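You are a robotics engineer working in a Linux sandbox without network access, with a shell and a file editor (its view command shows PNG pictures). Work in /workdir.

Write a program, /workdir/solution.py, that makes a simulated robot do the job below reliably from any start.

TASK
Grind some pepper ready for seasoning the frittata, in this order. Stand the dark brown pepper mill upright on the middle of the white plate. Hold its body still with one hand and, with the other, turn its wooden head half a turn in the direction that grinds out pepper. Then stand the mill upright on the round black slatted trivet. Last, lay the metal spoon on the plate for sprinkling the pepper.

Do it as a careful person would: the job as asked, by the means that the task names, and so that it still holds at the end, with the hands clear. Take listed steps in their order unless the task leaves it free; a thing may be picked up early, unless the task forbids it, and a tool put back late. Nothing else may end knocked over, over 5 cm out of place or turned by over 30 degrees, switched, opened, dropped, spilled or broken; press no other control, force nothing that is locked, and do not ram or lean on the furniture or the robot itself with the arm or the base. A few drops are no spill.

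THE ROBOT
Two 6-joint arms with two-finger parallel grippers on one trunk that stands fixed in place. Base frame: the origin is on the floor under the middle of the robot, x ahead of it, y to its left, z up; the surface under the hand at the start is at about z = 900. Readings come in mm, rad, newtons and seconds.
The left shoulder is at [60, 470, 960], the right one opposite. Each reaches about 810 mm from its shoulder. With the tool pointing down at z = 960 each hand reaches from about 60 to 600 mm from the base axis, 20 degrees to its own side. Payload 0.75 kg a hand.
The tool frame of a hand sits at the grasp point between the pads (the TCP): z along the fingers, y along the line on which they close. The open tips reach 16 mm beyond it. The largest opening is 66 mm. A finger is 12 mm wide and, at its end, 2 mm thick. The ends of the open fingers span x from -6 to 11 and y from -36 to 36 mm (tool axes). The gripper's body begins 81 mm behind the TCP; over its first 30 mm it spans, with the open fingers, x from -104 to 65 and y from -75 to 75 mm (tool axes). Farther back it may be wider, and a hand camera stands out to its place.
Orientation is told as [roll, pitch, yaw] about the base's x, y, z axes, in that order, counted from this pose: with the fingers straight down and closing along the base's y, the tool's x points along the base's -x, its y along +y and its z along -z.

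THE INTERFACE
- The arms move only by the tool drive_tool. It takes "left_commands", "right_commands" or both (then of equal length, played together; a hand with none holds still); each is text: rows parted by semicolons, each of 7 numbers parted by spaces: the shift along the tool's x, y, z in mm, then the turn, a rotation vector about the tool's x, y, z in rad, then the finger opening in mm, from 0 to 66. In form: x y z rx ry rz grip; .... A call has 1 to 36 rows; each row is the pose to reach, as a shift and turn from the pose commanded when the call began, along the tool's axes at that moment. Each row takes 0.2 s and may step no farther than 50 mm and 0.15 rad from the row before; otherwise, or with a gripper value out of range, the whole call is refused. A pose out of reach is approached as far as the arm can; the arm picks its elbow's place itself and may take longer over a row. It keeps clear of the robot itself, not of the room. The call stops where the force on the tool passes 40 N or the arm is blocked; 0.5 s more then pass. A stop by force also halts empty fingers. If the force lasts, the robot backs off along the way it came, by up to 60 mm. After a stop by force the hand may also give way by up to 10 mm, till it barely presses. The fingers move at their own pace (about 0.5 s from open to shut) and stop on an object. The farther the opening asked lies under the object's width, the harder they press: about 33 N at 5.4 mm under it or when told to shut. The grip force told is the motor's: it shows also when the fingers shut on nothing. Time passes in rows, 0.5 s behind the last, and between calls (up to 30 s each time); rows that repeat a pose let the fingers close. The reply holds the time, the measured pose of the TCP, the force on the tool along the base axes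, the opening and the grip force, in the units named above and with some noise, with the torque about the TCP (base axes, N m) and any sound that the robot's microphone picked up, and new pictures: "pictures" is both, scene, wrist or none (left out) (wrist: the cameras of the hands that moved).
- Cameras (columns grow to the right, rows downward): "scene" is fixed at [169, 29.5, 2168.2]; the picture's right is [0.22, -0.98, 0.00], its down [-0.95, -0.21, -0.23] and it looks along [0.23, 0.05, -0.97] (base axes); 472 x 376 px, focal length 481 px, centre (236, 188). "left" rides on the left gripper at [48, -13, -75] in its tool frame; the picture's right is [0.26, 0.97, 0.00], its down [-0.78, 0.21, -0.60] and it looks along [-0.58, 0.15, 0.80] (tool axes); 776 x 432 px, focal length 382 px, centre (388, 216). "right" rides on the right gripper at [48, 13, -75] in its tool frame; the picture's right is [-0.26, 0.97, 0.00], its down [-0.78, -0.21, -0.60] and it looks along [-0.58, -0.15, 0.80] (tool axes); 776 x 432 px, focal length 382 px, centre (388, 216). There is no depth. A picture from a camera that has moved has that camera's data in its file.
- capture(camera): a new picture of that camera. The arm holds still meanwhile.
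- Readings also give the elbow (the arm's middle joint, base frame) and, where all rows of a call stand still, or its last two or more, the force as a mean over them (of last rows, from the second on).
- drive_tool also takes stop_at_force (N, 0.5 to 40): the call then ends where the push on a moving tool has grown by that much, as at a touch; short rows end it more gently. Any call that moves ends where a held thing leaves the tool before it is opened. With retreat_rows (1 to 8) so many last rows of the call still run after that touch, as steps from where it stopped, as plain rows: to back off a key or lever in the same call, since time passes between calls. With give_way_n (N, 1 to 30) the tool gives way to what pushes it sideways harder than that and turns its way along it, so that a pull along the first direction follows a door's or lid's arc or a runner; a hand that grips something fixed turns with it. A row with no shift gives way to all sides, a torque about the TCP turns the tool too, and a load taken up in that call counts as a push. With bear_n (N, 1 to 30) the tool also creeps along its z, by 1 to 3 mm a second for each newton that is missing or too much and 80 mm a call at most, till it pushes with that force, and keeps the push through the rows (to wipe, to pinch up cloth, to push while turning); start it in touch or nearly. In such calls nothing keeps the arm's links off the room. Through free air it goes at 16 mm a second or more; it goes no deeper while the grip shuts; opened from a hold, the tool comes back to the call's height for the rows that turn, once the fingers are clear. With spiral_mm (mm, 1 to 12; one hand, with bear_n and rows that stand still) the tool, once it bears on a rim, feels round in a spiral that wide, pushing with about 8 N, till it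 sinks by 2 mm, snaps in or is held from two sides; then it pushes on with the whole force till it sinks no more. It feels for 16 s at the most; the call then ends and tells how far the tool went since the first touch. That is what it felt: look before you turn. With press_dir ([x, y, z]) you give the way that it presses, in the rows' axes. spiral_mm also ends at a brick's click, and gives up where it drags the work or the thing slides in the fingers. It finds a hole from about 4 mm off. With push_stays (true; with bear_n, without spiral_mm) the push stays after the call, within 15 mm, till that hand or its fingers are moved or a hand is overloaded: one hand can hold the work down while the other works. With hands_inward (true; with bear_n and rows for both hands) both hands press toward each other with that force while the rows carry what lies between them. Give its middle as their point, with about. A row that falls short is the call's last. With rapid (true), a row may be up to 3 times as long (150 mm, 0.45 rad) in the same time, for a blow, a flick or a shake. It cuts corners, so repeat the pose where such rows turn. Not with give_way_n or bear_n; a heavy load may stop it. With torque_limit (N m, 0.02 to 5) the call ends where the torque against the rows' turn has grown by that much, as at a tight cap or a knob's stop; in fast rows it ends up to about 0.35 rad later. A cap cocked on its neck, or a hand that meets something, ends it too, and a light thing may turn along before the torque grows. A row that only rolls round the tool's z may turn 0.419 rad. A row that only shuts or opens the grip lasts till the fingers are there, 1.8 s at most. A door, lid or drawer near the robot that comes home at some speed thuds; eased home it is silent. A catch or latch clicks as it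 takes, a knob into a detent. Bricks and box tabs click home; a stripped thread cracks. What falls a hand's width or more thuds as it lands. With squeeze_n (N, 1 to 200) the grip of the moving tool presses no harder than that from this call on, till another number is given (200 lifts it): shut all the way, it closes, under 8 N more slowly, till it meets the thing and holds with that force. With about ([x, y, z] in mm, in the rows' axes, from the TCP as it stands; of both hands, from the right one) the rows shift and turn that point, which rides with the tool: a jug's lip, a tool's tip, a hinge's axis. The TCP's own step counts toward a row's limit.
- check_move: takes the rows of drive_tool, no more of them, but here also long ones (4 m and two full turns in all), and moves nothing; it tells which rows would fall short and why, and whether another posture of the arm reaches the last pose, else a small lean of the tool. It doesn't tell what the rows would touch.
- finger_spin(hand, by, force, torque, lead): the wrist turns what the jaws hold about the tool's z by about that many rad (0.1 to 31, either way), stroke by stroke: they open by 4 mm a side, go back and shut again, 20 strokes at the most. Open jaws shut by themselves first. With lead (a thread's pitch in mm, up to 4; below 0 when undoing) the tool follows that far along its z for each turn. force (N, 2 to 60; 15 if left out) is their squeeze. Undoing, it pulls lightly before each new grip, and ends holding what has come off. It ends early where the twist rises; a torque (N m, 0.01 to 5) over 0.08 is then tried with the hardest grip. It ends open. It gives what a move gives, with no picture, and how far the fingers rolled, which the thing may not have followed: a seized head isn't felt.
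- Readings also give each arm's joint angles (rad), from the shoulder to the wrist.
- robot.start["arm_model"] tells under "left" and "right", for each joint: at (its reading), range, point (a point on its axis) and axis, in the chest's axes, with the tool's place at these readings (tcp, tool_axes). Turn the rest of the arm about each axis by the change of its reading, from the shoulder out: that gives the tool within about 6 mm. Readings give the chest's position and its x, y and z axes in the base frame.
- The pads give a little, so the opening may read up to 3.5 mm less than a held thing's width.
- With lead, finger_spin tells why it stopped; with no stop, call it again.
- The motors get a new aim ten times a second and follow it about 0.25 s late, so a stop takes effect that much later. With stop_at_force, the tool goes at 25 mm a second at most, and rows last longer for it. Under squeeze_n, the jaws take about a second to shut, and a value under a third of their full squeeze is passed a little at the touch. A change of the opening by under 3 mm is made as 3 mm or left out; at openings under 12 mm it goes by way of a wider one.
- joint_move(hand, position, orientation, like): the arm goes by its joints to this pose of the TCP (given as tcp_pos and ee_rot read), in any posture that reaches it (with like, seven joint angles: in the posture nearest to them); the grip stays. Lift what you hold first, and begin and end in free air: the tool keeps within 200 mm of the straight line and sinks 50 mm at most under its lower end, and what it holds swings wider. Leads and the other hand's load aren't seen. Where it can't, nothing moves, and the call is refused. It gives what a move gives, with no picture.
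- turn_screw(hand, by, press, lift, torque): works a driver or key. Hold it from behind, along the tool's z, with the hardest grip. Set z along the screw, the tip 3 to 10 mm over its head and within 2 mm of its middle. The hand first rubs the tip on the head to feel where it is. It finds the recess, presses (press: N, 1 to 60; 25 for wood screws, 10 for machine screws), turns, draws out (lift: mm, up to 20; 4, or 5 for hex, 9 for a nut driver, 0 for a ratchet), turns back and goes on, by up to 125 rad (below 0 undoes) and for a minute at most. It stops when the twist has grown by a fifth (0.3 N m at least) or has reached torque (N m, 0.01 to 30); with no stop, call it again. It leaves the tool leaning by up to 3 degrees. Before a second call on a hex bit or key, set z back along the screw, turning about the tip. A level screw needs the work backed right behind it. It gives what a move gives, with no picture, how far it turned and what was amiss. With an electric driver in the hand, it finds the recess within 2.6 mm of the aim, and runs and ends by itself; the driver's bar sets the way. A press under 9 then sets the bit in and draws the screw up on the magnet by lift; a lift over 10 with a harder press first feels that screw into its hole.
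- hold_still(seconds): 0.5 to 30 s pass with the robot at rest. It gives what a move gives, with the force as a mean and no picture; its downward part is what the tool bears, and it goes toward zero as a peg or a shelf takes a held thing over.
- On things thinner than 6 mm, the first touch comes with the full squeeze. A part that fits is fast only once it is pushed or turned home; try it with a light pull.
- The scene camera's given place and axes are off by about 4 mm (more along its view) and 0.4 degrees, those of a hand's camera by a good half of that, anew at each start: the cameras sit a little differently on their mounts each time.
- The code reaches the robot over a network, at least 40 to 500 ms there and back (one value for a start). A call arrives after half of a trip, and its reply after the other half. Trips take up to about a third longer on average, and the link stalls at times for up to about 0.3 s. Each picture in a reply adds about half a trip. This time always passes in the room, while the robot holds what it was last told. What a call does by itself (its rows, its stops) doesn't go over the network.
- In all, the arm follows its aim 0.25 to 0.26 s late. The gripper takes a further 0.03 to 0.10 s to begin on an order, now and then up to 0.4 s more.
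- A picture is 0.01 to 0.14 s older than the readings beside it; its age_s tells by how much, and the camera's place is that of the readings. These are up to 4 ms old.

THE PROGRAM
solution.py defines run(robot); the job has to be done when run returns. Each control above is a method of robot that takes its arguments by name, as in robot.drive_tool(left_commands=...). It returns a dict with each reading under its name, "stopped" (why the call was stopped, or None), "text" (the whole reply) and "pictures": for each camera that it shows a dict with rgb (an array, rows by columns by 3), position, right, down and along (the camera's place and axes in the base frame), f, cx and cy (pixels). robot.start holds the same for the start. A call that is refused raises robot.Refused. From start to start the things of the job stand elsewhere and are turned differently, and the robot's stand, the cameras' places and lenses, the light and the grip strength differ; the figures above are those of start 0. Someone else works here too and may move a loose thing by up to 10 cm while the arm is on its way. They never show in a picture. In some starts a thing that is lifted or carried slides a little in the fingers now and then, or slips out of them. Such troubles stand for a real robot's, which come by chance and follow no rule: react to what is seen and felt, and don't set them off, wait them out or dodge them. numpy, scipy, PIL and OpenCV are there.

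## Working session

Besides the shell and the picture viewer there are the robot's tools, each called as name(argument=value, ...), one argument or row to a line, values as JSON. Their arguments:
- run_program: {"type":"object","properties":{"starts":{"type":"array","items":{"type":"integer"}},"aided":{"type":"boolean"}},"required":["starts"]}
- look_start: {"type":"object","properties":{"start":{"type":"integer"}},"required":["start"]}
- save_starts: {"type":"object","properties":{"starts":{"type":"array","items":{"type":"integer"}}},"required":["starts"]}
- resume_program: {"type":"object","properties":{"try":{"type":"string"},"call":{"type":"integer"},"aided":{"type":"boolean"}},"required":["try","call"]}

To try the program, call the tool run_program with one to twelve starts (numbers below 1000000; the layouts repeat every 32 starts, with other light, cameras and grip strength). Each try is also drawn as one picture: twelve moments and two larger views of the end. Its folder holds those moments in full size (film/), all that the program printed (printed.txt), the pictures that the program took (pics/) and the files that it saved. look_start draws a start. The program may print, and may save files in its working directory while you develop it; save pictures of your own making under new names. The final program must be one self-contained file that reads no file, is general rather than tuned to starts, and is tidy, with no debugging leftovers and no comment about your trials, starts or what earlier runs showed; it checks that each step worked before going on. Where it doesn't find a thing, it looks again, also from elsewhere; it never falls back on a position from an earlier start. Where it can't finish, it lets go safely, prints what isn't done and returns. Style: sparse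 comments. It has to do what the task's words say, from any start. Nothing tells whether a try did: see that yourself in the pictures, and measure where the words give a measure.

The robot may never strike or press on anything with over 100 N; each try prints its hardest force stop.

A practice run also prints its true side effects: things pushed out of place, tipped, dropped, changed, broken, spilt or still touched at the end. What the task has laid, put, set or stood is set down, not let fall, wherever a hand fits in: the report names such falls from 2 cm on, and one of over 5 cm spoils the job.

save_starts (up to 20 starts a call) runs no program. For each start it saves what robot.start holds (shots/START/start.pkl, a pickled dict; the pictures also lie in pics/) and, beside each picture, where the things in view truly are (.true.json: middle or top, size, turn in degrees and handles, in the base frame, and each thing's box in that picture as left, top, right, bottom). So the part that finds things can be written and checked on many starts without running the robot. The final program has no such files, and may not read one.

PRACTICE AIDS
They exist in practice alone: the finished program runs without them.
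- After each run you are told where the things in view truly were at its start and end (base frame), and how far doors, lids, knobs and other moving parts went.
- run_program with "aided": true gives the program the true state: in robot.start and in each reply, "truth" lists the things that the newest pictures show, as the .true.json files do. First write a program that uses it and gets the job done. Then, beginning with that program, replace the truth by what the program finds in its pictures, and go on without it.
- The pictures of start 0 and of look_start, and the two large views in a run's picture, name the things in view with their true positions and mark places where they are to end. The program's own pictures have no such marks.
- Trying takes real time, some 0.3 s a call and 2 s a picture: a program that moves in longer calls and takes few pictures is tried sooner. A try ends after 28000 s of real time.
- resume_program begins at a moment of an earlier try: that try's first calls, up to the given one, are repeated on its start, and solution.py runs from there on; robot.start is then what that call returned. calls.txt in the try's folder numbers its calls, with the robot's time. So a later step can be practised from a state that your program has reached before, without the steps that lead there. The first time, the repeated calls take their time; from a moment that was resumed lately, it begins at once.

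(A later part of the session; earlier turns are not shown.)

```bash
cd /workdir && ls && cat mk.sh && cat src/a_head.py src/b_arm.py
```

```text
dev
mk.sh
pics
runs
shots
solution.py
src
start0
view
#!/bin/sh
cd /workdir
cat src/*.py > solution.py
for f in "$@"; do cat dev/$f.py >> solution.py; done
python3 -c "import ast;ast.parse(open('solution.py').read())"
"""Grind pepper over the plate, park the mill on the trivet, lay the spoon on the plate.

Units are mm and rad in the robot's base frame.
"""
from collections import namedtuple

import cv2
import numpy as np
from scipy import ndimage
from scipy.spatial.transform import Rotation

rad = np.radians
UP = np.array([0.0, 0.0, 1.0])
TOOL_DOWN = np.diag([-1.0, 1.0, -1.0])
OPEN = 66.0
COUNTER = 900.0
PLATE_WELL, PLATE_RIM, TRIVET_TOP, BOARD_TOP = COUNTER + np.array([6, 24, 18, 38])
HALF_TURN = rad(185)
STRETCH = 0.935  # a straighter arm reads its own friction as a collision
WORKTOP = np.array([[240.0, -640.0], [720.0, 680.0]])


class Failed(Exception):
    """A step could not be done."""


def turn(vector):
    return cv2.Rodrigues(np.asarray(vector, float))[0]


def rotvec(matrix):
    return Rotation.from_matrix(matrix).as_rotvec()


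def unit(v):
    return v / np.linalg.norm(v, axis=-1, keepdims=True)


def heading(angle):
    return np.array([np.cos(angle), np.sin(angle), 0.0])


def wrap(angle):
    return (angle + np.pi) % (2 * np.pi) - np.pi


def aim(yaw, lean, roll=0.0):
    """Tool axes with the fingers leaning from straight down toward the heading yaw."""
    return turn([0, 0, yaw]) @ turn([0, -lean, 0]) @ TOOL_DOWN @ turn([0, 0, roll])


# ---------------------------------------------------------------- arms

class Arm:
    """One arm, moved along paths with its joints' friction allowed for."""

    def __init__(self, robot, name):
        self.robot, self.name = robot, name
        model = robot.start["arm_model"][name]
        points = np.array(model["point"] + [model["tcp"]])[[1, 3, 5, 7]]
        self.shoulder = points[0] + robot.start["chest position"]
        self.upper, self.fore, self.hand = np.linalg.norm(np.diff(points, axis=0), axis=1)
        self.opening, self.stopped, self.laden = OPEN, None, False
        self.learnt = np.zeros((2, 4))
        self.home = self.shoulder + [235, 0, 230]
        self.read(robot.start)
        self.resync()

    def read(self, reply):
        self.p = np.array(reply[self.name + "_tcp_pos"])
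        self.R = Rotation.from_euler("xyz", reply[self.name + "_ee_rot"]).as_matrix() @ TOOL_DOWN
        self.width = reply[self.name + "_gripper_width"]
        self.force = np.array(reply.get(self.name + "_mean force", reply[self.name + "_wrist_force"]))
        self.angles = np.array(reply[self.name + "_joint angles"])

    def bearing(self, p):
        return np.arctan2(p[1] - self.shoulder[1], p[0] - self.shoulder[0])

    def distance(self, p):
        return np.linalg.norm((p - self.shoulder)[:2])

    def stretch(self, p, R):
        """How far the wrist is from the shoulder, as a share of the straight arm."""
        return np.linalg.norm(p - self.hand * R[:, 2] - self.shoulder) / (self.upper + self.fore)

    def joints(self, p, R):
        """Base, shoulder, elbow and wrist angles of a pose, and the tool's remaining turn."""
        wrist = p - self.hand * R[:, 2] - self.shoulder
        base, out = np.arctan2(wrist[1], wrist[0]), np.hypot(wrist[0], wrist[1])
        a, b = self.upper, self.fore
        elbow = np.arccos(np.clip((wrist @ wrist - a * a - b * b) / (2 * a * b), -1, np.cos(rad(8))))
        shoulder = np.arctan2(out, wrist[2]) - np.arctan2(b * np.sin(elbow), a + b * np.cos(elbow))
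        lean = np.arctan2(R[:, 2] @ heading(base), -R[2, 2])
        return np.array([base, shoulder, elbow, np.pi - lean - shoulder - elbow]), aim(base, lean).T @ R

    def pose(self, q, rest):
        R = aim(q[0], np.pi - q[1:].sum()) @ rest
        p = self.shoulder + self.hand * R[:, 2]
        for length, angle in ((self.upper, q[1]), (self.fore, q[1] + q[2])):
            p = p + length * (np.sin(angle) * heading(q[0]) + np.cos(angle) * UP)
        return p, R

    def lag(self, q):
        """Reading minus command of each joint while it falls (row 0) and rises (row 1)."""
        out = self.upper * np.sin(q[1]) + self.fore * np.sin(q[1] + q[2])
        usual = [[0.25, 0.1 + 0.0050 * out, 0.9, 0.5], [-0.25, -0.2 + 0.0008 * out, -0.3, -0.15]]
        return rad(usual) + self.learnt

    def at_ease(self):
        """The command under which the arm stays where it is without pushing."""
        q, rest = self.joints(self.p, self.R)
        return self.pose(q - self.lag(q).mean(0), rest)

    def resync(self):
        """Make the commanded pose a known one, without moving the arm."""
        self.command = p, R = self.at_ease()
        angles = Rotation.from_matrix(R @ TOOL_DOWN).as_euler("xyz")
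        try:
            self.read(self.robot.joint_move(hand=self.name, position=p.tolist(), orientation=angles.tolist(),
                                            like=self.angles.tolist()))
        except self.robot.Refused:
            self.command = self.p, self.R

    def relax(self):
        self.drive([self.at_ease()] * 2)

    def drive(self, poses, **options):
        """Send commanded poses as they are."""
        rows = []
        for p, R in poses:
            p0, R0 = rows[-1] if rows else self.command
            swing = rotvec(R @ R0.T)
            n = int(max(np.linalg.norm(p - p0) / 48, np.linalg.norm(swing) / 0.14)) + 1
            rows += [(p0 + (p - p0) * t, turn(swing * t) @ R0) for t in np.arange(1, n + 1) / n]
        for i in range(0, len(rows), 36):
            part = rows[i:i + 36]
            p0, R0 = self.command
            text = "; ".join(" ".join(f"{v:.4f}" for v in (*R0.T @ (p - p0), *rotvec(R0.T @ R), self.opening))
                             for p, R in part)
            reply = self.robot.drive_tool(**{self.name + "_commands": text}, **options)
            self.read(reply)
            self.command, self.stopped = part[-1], reply["stopped"]
            if self.stopped or any("out of reach" in key for key in reply):
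                self.resync()
                return False
        return True

    def follow(self, poses, learn=True):
        """Take the tool through these poses; False if it was stopped."""
        at = self.joints(self.p, self.R)[0]
        lag = at - self.joints(*self.command)[0]
        run = np.zeros(4)
        commands = []
        for p, R in poses:
            q, rest = self.joints(p, R)
            moving = abs(q - at) > rad(0.06)
            step = np.where(moving, q - at, 0)
            run = np.where(step * run < 0, step, run + step)
            at = at + step
            limits = self.lag(q)
            lag = np.where(run == 0, lag, np.where(run > 0, limits[1], limits[0]))
            commands.append(self.pose(q - lag, rest))
        done = self.drive(commands + commands[-1:] * 2)
        if done and learn:
            miss = np.clip(self.joints(self.p, self.R)[0] - q, -rad(0.6), rad(0.6))
            for j in np.flatnonzero(abs(run) > rad(0.5)):
                self.learnt[int(run[j] > 0), j] += 0.7 * miss[j]
            self.learnt = np.clip(self.learnt, -rad(1.2), rad(1.2))
        return done

    def line(self, p, R, step=25.0):
        """Poses along a straight line, the tool turning with the arm's own plane."""
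        (q0, rest0), (q1, rest1) = self.joints(self.p, self.R), self.joints(p, R)
        lean0, lean1 = np.pi - q0[1:].sum(), np.pi - q1[1:].sum()
        yaw0, yaw1 = q0[0] - self.bearing(self.p), q1[0] - self.bearing(p)
        spin = rotvec(rest0.T @ rest1)
        swing = abs(lean1 - lean0) + np.linalg.norm(spin) + abs(q1[0] - q0[0])
        n = int(max(np.linalg.norm(p - self.p) / step, swing / 0.11)) + 1
        poses = []
        for t in np.arange(1, n + 1) / n:
            point = self.p + (p - self.p) * t
            yaw = self.bearing(point) + yaw0 + (yaw1 - yaw0) * t
            poses.append((point, aim(yaw, lean0 + (lean1 - lean0) * t) @ rest0 @ turn(spin * t)))
        return poses

    def move(self, p, R, step=25.0):
        for _ in range(4):
            if self.follow(self.line(p, R, step)):
                return
            if self.stopped:
                raise Failed(f"the {self.name} arm stopped: {self.stopped}")
        if np.linalg.norm(p - self.p) > 10:
            raise Failed(f"the {self.name} arm cannot reach that far")

    def lower(self, depth, step=3.5):
        """Sink in short steps until the tool no longer follows; False if it met nothing."""
        heights = [self.p[2]]
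        self.follow([(self.p - step * UP, self.R)], learn=False)
        p, R = self.command
        for sunk in np.arange(step, depth, step):
            heights.append(self.p[2])
            behind = sunk - (heights[0] - heights[-1])
            if self.stopped:
                return True
            if len(heights) > 2 and heights[-3] - heights[-1] < 2.5 and behind > 5.5:
                self.drive([(p + (step + behind - sunk) * UP, R)] * 2)
                return True
            self.drive([(p - sunk * UP, R)] * 3)
        return False

    def lean_for(self, poses_at, least, most):
        """The smallest lean at which all the poses are within easy reach."""
        leans = np.arange(least, most, rad(1))
        return next((a for a in leans if max(self.stretch(*pose) for pose in poses_at(a)) < STRETCH), most)

    def steepest(self, p):
        """The largest lean at p that keeps the wrist well in front of the shoulder."""
        return np.arcsin(np.clip((self.distance(p) - 110) / self.hand, 0, 1))

    def withdraw(self):
        """Draw the fingers back from whatever stands between them."""
        for most in (0, 25):
            q, rest = self.joints(self.p, self.R)
            lean, out = np.pi - q[1:].sum(), heading(q[0])
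            p = self.p - 35 * self.R[:, 2] + 12 * abs(np.sin(lean)) * UP - 12 * np.sin(lean) * out
            p = p - out * np.clip(700 * (self.stretch(p, self.R) - STRETCH), 0, most)
            self.move(p, aim(q[0], min(lean, self.steepest(p))) @ rest, step=12)

    def parked(self):
        return np.linalg.norm(self.p - self.home) < 60

    def park(self):
        """Rise over everything on the counter, then go home."""
        if not self.parked():
            q, rest = self.joints(self.p, self.R)
            over = np.r_[(0.65 * self.p + 0.35 * self.home)[:2], self.home[2] - 30]
            self.move(over, aim(self.bearing(over), min(np.pi - q[1:].sum(), self.steepest(over))) @ rest, step=30)
            self.move(self.home, aim(0, 0), step=40)

    def grip(self, squeeze=200):
        self.opening = 0.0
        self.drive([self.command] * 6, squeeze_n=squeeze)

    def release(self, opening=OPEN):
        self.opening, self.laden = opening, False
        self.drive([self.command] * 4)

    def look(self):
        return self.robot.capture(camera=self.name)["pictures"][self.name]
```

```bash
cd /workdir && cat src/f_hands.py src/g_job.py
```

```text
# ---------------------------------------------------------------- handling the mill

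WAIST, HEAD = 80.0, 154.0


def level_gap(a, b):
    return np.linalg.norm((a - b)[:2])


def upright(mill):
    return mill.axis[2] > np.cos(rad(15))


def waist_grasp(lean):
    """The mill in the tool's axes when it is held at its waist with this lean."""
    axis = -np.array([np.sin(lean), 0, np.cos(lean)])
    return Mill(-WAIST * axis, axis, 1.0)


def side_pose(arm, grasp, mill):
    """The tool pose, in the arm's own plane, at which a mill held like grasp comes to be at mill."""
    p = mill.foot + WAIST * mill.axis
    for _ in range(3):
        yaw = arm.bearing(p)
        ahead, aside, up = turn([0, 0, -yaw]) @ mill.axis
        x, y, z = grasp.axis
        swing = np.arcsin(np.clip(aside / np.hypot(x, y), -1, 1))
        lean = np.arctan2(np.hypot(x, y) * np.cos(swing), -z) - np.arctan2(ahead, up)
        R = aim(yaw, lean, wrap(np.pi - swing - np.arctan2(y, x)))
        p = mill.foot - R @ grasp.foot
    return p, R


def head_pose(arm, holder, mill, lean, twist, back=0.0):
    """The tool pose on the mill's head, turned clockwise about the mill's axis by twist.

    The fingers stand beside the holding hand rather than over it, as far as the lean allows.
    """
    p = mill.foot + HEAD * mill.axis
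    most = np.arcsin(rad(12) / max(lean, rad(12)))
    roll = np.clip(wrap(arm.bearing(p) - holder.bearing(p) - np.pi), -most, most)
    R = turn(-twist * mill.axis) @ turn(np.cross(UP, mill.axis)) @ aim(arm.bearing(p), lean, roll)
    return p - back * R[:, 2], R


def sight_mill(arm, guess, slack=4, sway=rad(1.5)):
    """The mill as the hand's camera places it, which is what the fingers have to go by."""
    picture, best = arm.look(), Mill(None, UP, 0.0)
    for factor in (1, 2, 0.5):
        mill = see_mill(picture, guess.foot, guess.axis, slack * factor, sway * np.sqrt(factor))
        best = max(best, mill, key=lambda fit: fit.score)
        if best.score > 0.55:
            break
    if best.score < (0.45 if slack > 8 else 0.3):
        raise Failed("the mill is not where it was")
    return best


def survey_mill(arm, foot, lean):
    """Look at the whole standing mill from a little way off."""
    yaw = arm.bearing(foot)
    lean = min(lean, arm.steepest(foot - 150 * heading(yaw)))
    drop = rad(54) - lean
    arm.move(foot + 120 * UP - 150 * (np.cos(drop) * heading(yaw) - np.sin(drop) * UP), aim(yaw, lean))
    mill = sight_mill(arm, Mill(foot, UP, 0.0), 14, rad(3.5))
    if not upright(mill):
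        raise Failed("the mill is not standing")
    return mill


def close_in(arm, thing, pose_at, leeway, sight=sight_mill):
    """Go to a pose that depends on a thing's place, and correct it by sight."""
    for _ in range(3):
        arm.move(*pose_at(thing), step=12)
        thing = sight(arm, thing)
        p, R = pose_at(thing)
        miss = abs((p - arm.p) @ R) / leeway
        if miss.max() < 1 and np.linalg.norm(rotvec(R.T @ arm.R)) < rad(3):
            break
    if miss.max() > 2.5:
        raise Failed("the hand could not be lined up")
    return thing


def take_waist(arm, mill, pose_at):
    mill = close_in(arm, mill, lambda mill: pose_at(mill, 55), [8, 4, 10])
    mill = close_in(arm, mill, lambda mill: pose_at(mill, 0), [4, 2.5, 4])
    arm.grip()
    arm.relax()
    if not 30 < arm.width < 48:
        raise Failed("the fingers did not close on the mill's waist")
    return mill


def grasp_standing(arm, foot, lean):
    """Take the standing mill from the side; gives the mill as it stood."""
    def pose_at(mill, back):
        p, R = side_pose(arm, waist_grasp(lean), mill)
        p = p - back * R[:, 2]
        excess = max(0.0, lean - arm.steepest(p)) if back else 0.0
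        return p, turn(excess * R[:, 1]) @ R

    return take_waist(arm, survey_mill(arm, foot, rad(55)), pose_at)


def grasp_lying(arm, mill, lean):
    """Take the fallen mill from above, so that it can be swung upright; gives the mill as it lay."""
    def pose_at(mill, back):
        R = aim(np.arctan2(mill.axis[1], mill.axis[0]), lean - np.arccos(mill.axis[2]))
        return mill.foot + WAIST * mill.axis + (3 + back) * UP, R

    p, R = pose_at(mill, 120)
    arm.move(p + 40 * UP, R)
    arm.move(p - 50 * mill.axis, R)
    return take_waist(arm, sight_mill(arm, mill, 14, rad(6)), pose_at)


def feel_grasp(arm, grasp):
    """How the mill sits in the hand now."""
    if arm.width < 20:
        raise Failed("the mill slipped out of the hand")
    mill = sight_mill(arm, Mill(arm.p + arm.R @ grasp.foot, arm.R @ grasp.axis, 0.0), 5, rad(4))
    return Mill((mill.foot - arm.p) @ arm.R, mill.axis @ arm.R, mill.score)


def twist_head(arm, mill, stroke):
    """Grip the head and turn it clockwise about the mill's axis; gives how far the hand went."""
    arm.grip()
    arm.relax()
    if not 44 < arm.width < 57:
        raise Failed("the fingers did not close on the mill's head")
    p, R = arm.p, arm.R
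    head = mill.foot + HEAD * mill.axis
    head = head + R[:, 1] * ((p - head) @ R[:, 1])
    swings = [turn(-angle * mill.axis) for angle in np.linspace(0, stroke, 16)[1:]]
    arm.follow([(head + S @ (p - head), S @ R) for S in swings], learn=False)
    turned = -rotvec(arm.R @ R.T) @ mill.axis
    arm.relax()
    arm.release()
    return turned


# ---------------------------------------------------------------- handling the spoon

SPOON_GRIP, SPOON_SQUEEZE = 3.0, 14


def sight_spoon(arm, guess, slack=3):
    picture = arm.look()
    if slack > 8:
        guess = see_spoon(picture, guess.place[2], guess.place, 45, guess.yaw + rad(np.arange(-12, 13, 2)), 1.5)
    spoon = fit_spoon(picture, guess, slack, rad(2.5))
    if spoon.score < 0.45:
        raise Failed("the spoon is not where it was")
    return spoon


def spoon_pose(spoon, flip, lean, above=0.0):
    """The tool pose with the finger tips on either side of the handle's arch."""
    R = aim(spoon.yaw + flip, lean)
    return spoon.place + SPOON_GRIP * heading(spoon.yaw) + (2 + above) * UP - 7 * R[:, 2], R


def grasp_spoon(arm, spoon, flip, lean):
    """Take the spoon, leaning along it; gives the spoon as it lay."""
    yaw = spoon.yaw + flip
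    arm.move(spoon.place - (100 if flip else 40) * heading(yaw) + 55 * UP, aim(yaw, lean))
    spoon = sight_spoon(arm, spoon, 6)
    arm.opening = 32.0
    spoon = close_in(arm, spoon, lambda spoon: spoon_pose(spoon, flip, lean, 18), [6, 2.5, 8], sight_spoon)
    if not arm.lower(45):
        raise Failed("the fingers did not get down to the spoon")
    arm.grip(SPOON_SQUEEZE)
    if not 1.5 < arm.width < 16:
        raise Failed("the fingers did not close on the spoon's handle")
    return spoon


# ---------------------------------------------------------------- the job

class Job:
    def __init__(self, robot):
        self.robot = robot
        self.arms = Arm(robot, "left"), Arm(robot, "right")
        self.places, self.empty = {}, []
        self.turned = 0.0

    def scene(self):
        return self.robot.capture(camera="scene")["pictures"]["scene"]

    def pictures(self, first):
        """Views of the counter: the scene camera's, the same with the arms swung aside, then the hands'."""
        yield first
        self.clear()
        for arm in self.arms:
            side = np.sign(arm.shoulder[1]) * rad(70)
            arm.move(arm.shoulder + turn([0, 0, side]) @ (arm.home - arm.shoulder), aim(side, 0), step=40)
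        picture = self.scene()
        for arm in self.arms:
            arm.move(arm.home, aim(0, 0), step=40)
        yield picture
        for arm in self.arms:
            for share in (0.9, 0.3):
                arm.move(arm.home * [0.9, share, 1], aim(0, -rad(5)), step=40)
                picture = arm.look()
                arm.move(arm.home, aim(0, 0), step=40)
                yield picture

    def find(self, name, picture):
        see, least = {"plate": (see_plate, 0.35), "trivet": (see_trivet, 0.35), "spoon": (self.spot_spoon, 0.4),
                      "mill": (lambda picture: spot_mill(picture, lambda p: self.support(picture, p)), 0.4)}[name]
        for picture in self.pictures(picture):
            found = see(picture)
            if found.score > least and sum(level_gap(found[0], p) < 5 for p in self.empty) < 2:
                self.places[name] = found[0]
                return found
        raise Failed(f"the {name} was not found")

    def spot_spoon(self, picture):
        on_plate = see_spoon(picture, PLATE_WELL + 14, self.places["plate"], 130)
        on_counter = see_spoon(picture, COUNTER + SPOON_MIDDLE)
        return on_plate if on_plate.score > max(0.5, on_counter.score) else on_counter

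    def support(self, picture, p):
        """Height of what a thing at p rests on."""
        for name, radius, height in (("plate", 130, PLATE_WELL), ("trivet", 85, TRIVET_TOP)):
            if name in self.places and level_gap(p, self.places[name]) < radius:
                return height
        ring = np.array([[np.r_[p[:2], BOARD_TOP] + 55 * heading(a) for a in np.arange(0, 6.28, 0.1)]])
        colour = sample(log_colour(picture, 1), project(picture, ring))[0]
        wood = (colour[:, 1] - colour[:, 2] > 0.25) & (colour[:, 0] - colour[:, 1] < 0.34)
        return BOARD_TOP if wood.mean() > 0.2 else COUNTER

    def arm_for(self, *places):
        """The arm that reaches these places best, with the other one out of its way."""
        arm, other = sorted(self.arms, key=lambda arm: max(arm.distance(p) for p in places))
        other.park()
        return arm

    def stand_mill(self, name):
        """Stand the mill on the middle of the plate or the trivet, unless it is there."""
        for _ in range(4):
            picture = self.scene()
            goal = self.find(name, picture).place
            mill = self.find("mill", picture)
            if upright(mill) and level_gap(mill.foot, goal) < {"plate": 14, "trivet": 25}[name]:
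                return
            self.carry_mill(self.arm_for(mill.foot, goal), mill, name)
        raise Failed(f"the mill would not stand on the {name}")

    def carry_mill(self, arm, mill, name):
        see, height = {"plate": (see_plate, PLATE_WELL), "trivet": (see_trivet, TRIVET_TOP)}[name]
        goal = self.places[name]
        foot = np.r_[goal[:2], PLATE_RIM + 30]
        lifted = np.r_[mill.foot[:2] + 30 * unit(goal - mill.foot)[:2], max(mill.foot[2] + 30, foot[2])]
        lean = arm.lean_for(lambda a: [(p + WAIST * UP, aim(arm.bearing(p), a)) for p in (mill.foot, lifted, foot)],
                            rad(62 if upright(mill) else 70), rad(76))
        seen = grasp_standing(arm, mill.foot, lean) if upright(mill) else grasp_lying(arm, mill, lean)
        error, plumb = seen.foot - mill.foot, seen.axis if upright(mill) else UP
        grasp = feel_grasp(arm, waist_grasp(lean))

        # The arm's own errors turn with it about its shoulder.
        def pose(foot):
            swing = turn([0, 0, arm.bearing(foot) - arm.bearing(mill.foot)])
            return side_pose(arm, grasp, Mill(foot + swing @ error, swing @ plumb, 0.0))

        arm.laden = True
        arm.move(arm.p + 14 * UP, arm.R, step=5)
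        if upright(mill):
            arm.move(*pose(lifted), step=10)
        else:
            arm.move(np.r_[arm.p[:2], foot[2] + WAIST + 20], arm.R, step=15)
            p, R = pose(foot + 20 * UP)
            arm.move((p + arm.p) / 2, arm.R, step=15)
            arm.move(p, R, step=10)
        grasp = feel_grasp(arm, grasp)
        for _ in range(4):
            arm.move(*pose(foot), step=18)
            grasp = feel_grasp(arm, grasp)
            picture = self.scene()
            seen = see(picture, goal, 130)
            if seen.score > 0.2:
                goal = self.places[name] = seen.place
            hanging = see_mill(picture, foot, UP, np.array([12, 12, 0]), rad(2))
            miss = goal - (hanging.foot if hanging.score > 0.35 else foot)
            foot[:2] += miss[:2]
            if np.linalg.norm(miss[:2]) < 15:
                break
        arm.move(*pose(np.r_[foot[:2], height + 14]), step=8)
        if not arm.lower(45):
            raise Failed(f"the mill did not come to rest on the {name}")
        arm.release()
        arm.withdraw()
        survey_mill(arm, np.r_[goal[:2], height], rad(40))

    def grind(self):
        self.stand_mill("plate")
        foot = self.places["mill"]
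        turner, holder = sorted(self.arms, key=lambda arm: arm.distance(foot))
        survey = survey_mill(turner, foot, rad(20))
        grasp_standing(holder, foot, rad(78))
        mill = sight_mill(turner, survey, 5, rad(2))
        swing = HALF_TURN / 6
        lean = turner.lean_for(lambda a: [head_pose(turner, holder, mill, a, twist, 35) for twist in (-swing, swing)],
                               0, rad(35))

        def pose(mill, twist, back=0.0):
            return head_pose(turner, holder, mill, lean, twist, back)

        # The fingers pass on either side of the nut, and only then turn round it.
        turner.move(pose(mill, 0, 48)[0], aim(turner.bearing(foot), lean))
        mill = close_in(turner, mill, lambda mill: pose(mill, -swing, 45), [4, 3, 10])
        for _ in range(6):
            left = HALF_TURN - self.turned
            stroke = left / np.ceil(left / (2.2 * swing))
            mill = close_in(turner, mill, lambda mill: pose(mill, -stroke / 2), [2.5, 2, 3])
            self.turned += twist_head(turner, mill, stroke)
            if HALF_TURN - self.turned < rad(5):
                return self.clear()
            turner.follow([pose(mill, twist) for twist in np.linspace(stroke, 0, 10) - stroke / 2])
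        raise Failed("the head did not go round")

    def lay_spoon(self):
        """Lay the spoon on the plate, unless it is there."""
        for _ in range(4):
            self.clear()
            picture = self.scene()
            plate = self.find("plate", picture).place
            spoon = self.find("spoon", picture)
            if level_gap(spoon.place, plate) < 45:
                return
            self.carry_spoon(self.arms[1], spoon, plate)
        raise Failed("the spoon would not lie on the plate")

    def carry_spoon(self, arm, spoon, plate):
        flip = np.pi * (np.cos(spoon.yaw - arm.bearing(spoon.place)) < 0)
        yaw = spoon.yaw + flip
        arm.move(spoon.place - 95 * heading(yaw) + 120 * UP, aim(yaw, rad(10)))
        self.empty.append(spoon.place)
        lay = sight_spoon(arm, spoon, 10)
        self.empty.pop()

        def over(plate, lean, height):
            yaw = arm.bearing(plate)
            error = turn([0, 0, yaw - arm.bearing(spoon.place)]) @ (lay.place - spoon.place)
            place = np.r_[(plate - 8 * heading(yaw))[:2], COUNTER + SPOON_MIDDLE + height] + error
            return spoon_pose(Seen(place, yaw + flip, 0.0), flip, lean)

        lean = arm.lean_for(lambda a: [over(plate, a, 42)], rad(10), rad(45))
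        lay = grasp_spoon(arm, lay, flip, lean)
        arm.laden = True
        arm.move(arm.p + 44 * UP, arm.R, step=10)
        arm.move(*over(plate, lean, 44), step=18)
        seen = see_plate(self.scene(), plate, 130)
        arm.move(*over(seen.place if seen.score > 0.2 else plate, lean, 32), step=10)
        if not arm.lower(50):
            raise Failed("the spoon did not come to rest on the plate")
        arm.release(32.0)

    def clear(self):
        """Set down what the hands hold and take them out of the way, the upper one first."""
        for arm in sorted(self.arms, key=lambda arm: -arm.p[2]):
            if arm.laden and arm.width > 1:
                arm.lower(120)
            if arm.opening == 0:
                arm.release()
            if not arm.parked():
                arm.withdraw()
                arm.opening = OPEN
                arm.park()

    def attempt(self, step, tries=5):
        for _ in range(tries):
            try:
                step()
                return True
            except (Failed, self.robot.Refused) as why:
                print(f"Setback: {why}.")
                if step != self.clear:
                    self.attempt(self.clear, 3)
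        return False


def run(robot):
    job = Job(robot)
    steps = [("grinding pepper over the plate", job.grind),
             ("standing the mill on the trivet", lambda: job.stand_mill("trivet")),
             ("laying the spoon on the plate", job.lay_spoon),
             ("checking that the mill still stands on the trivet", lambda: job.stand_mill("trivet")),
             ("taking the hands away", job.clear)]
    while steps and job.attempt(steps[0][1]):
        steps.pop(0)
    print("Not done: " + "; ".join(name for name, _ in steps) + "." if steps else "Done.")
```

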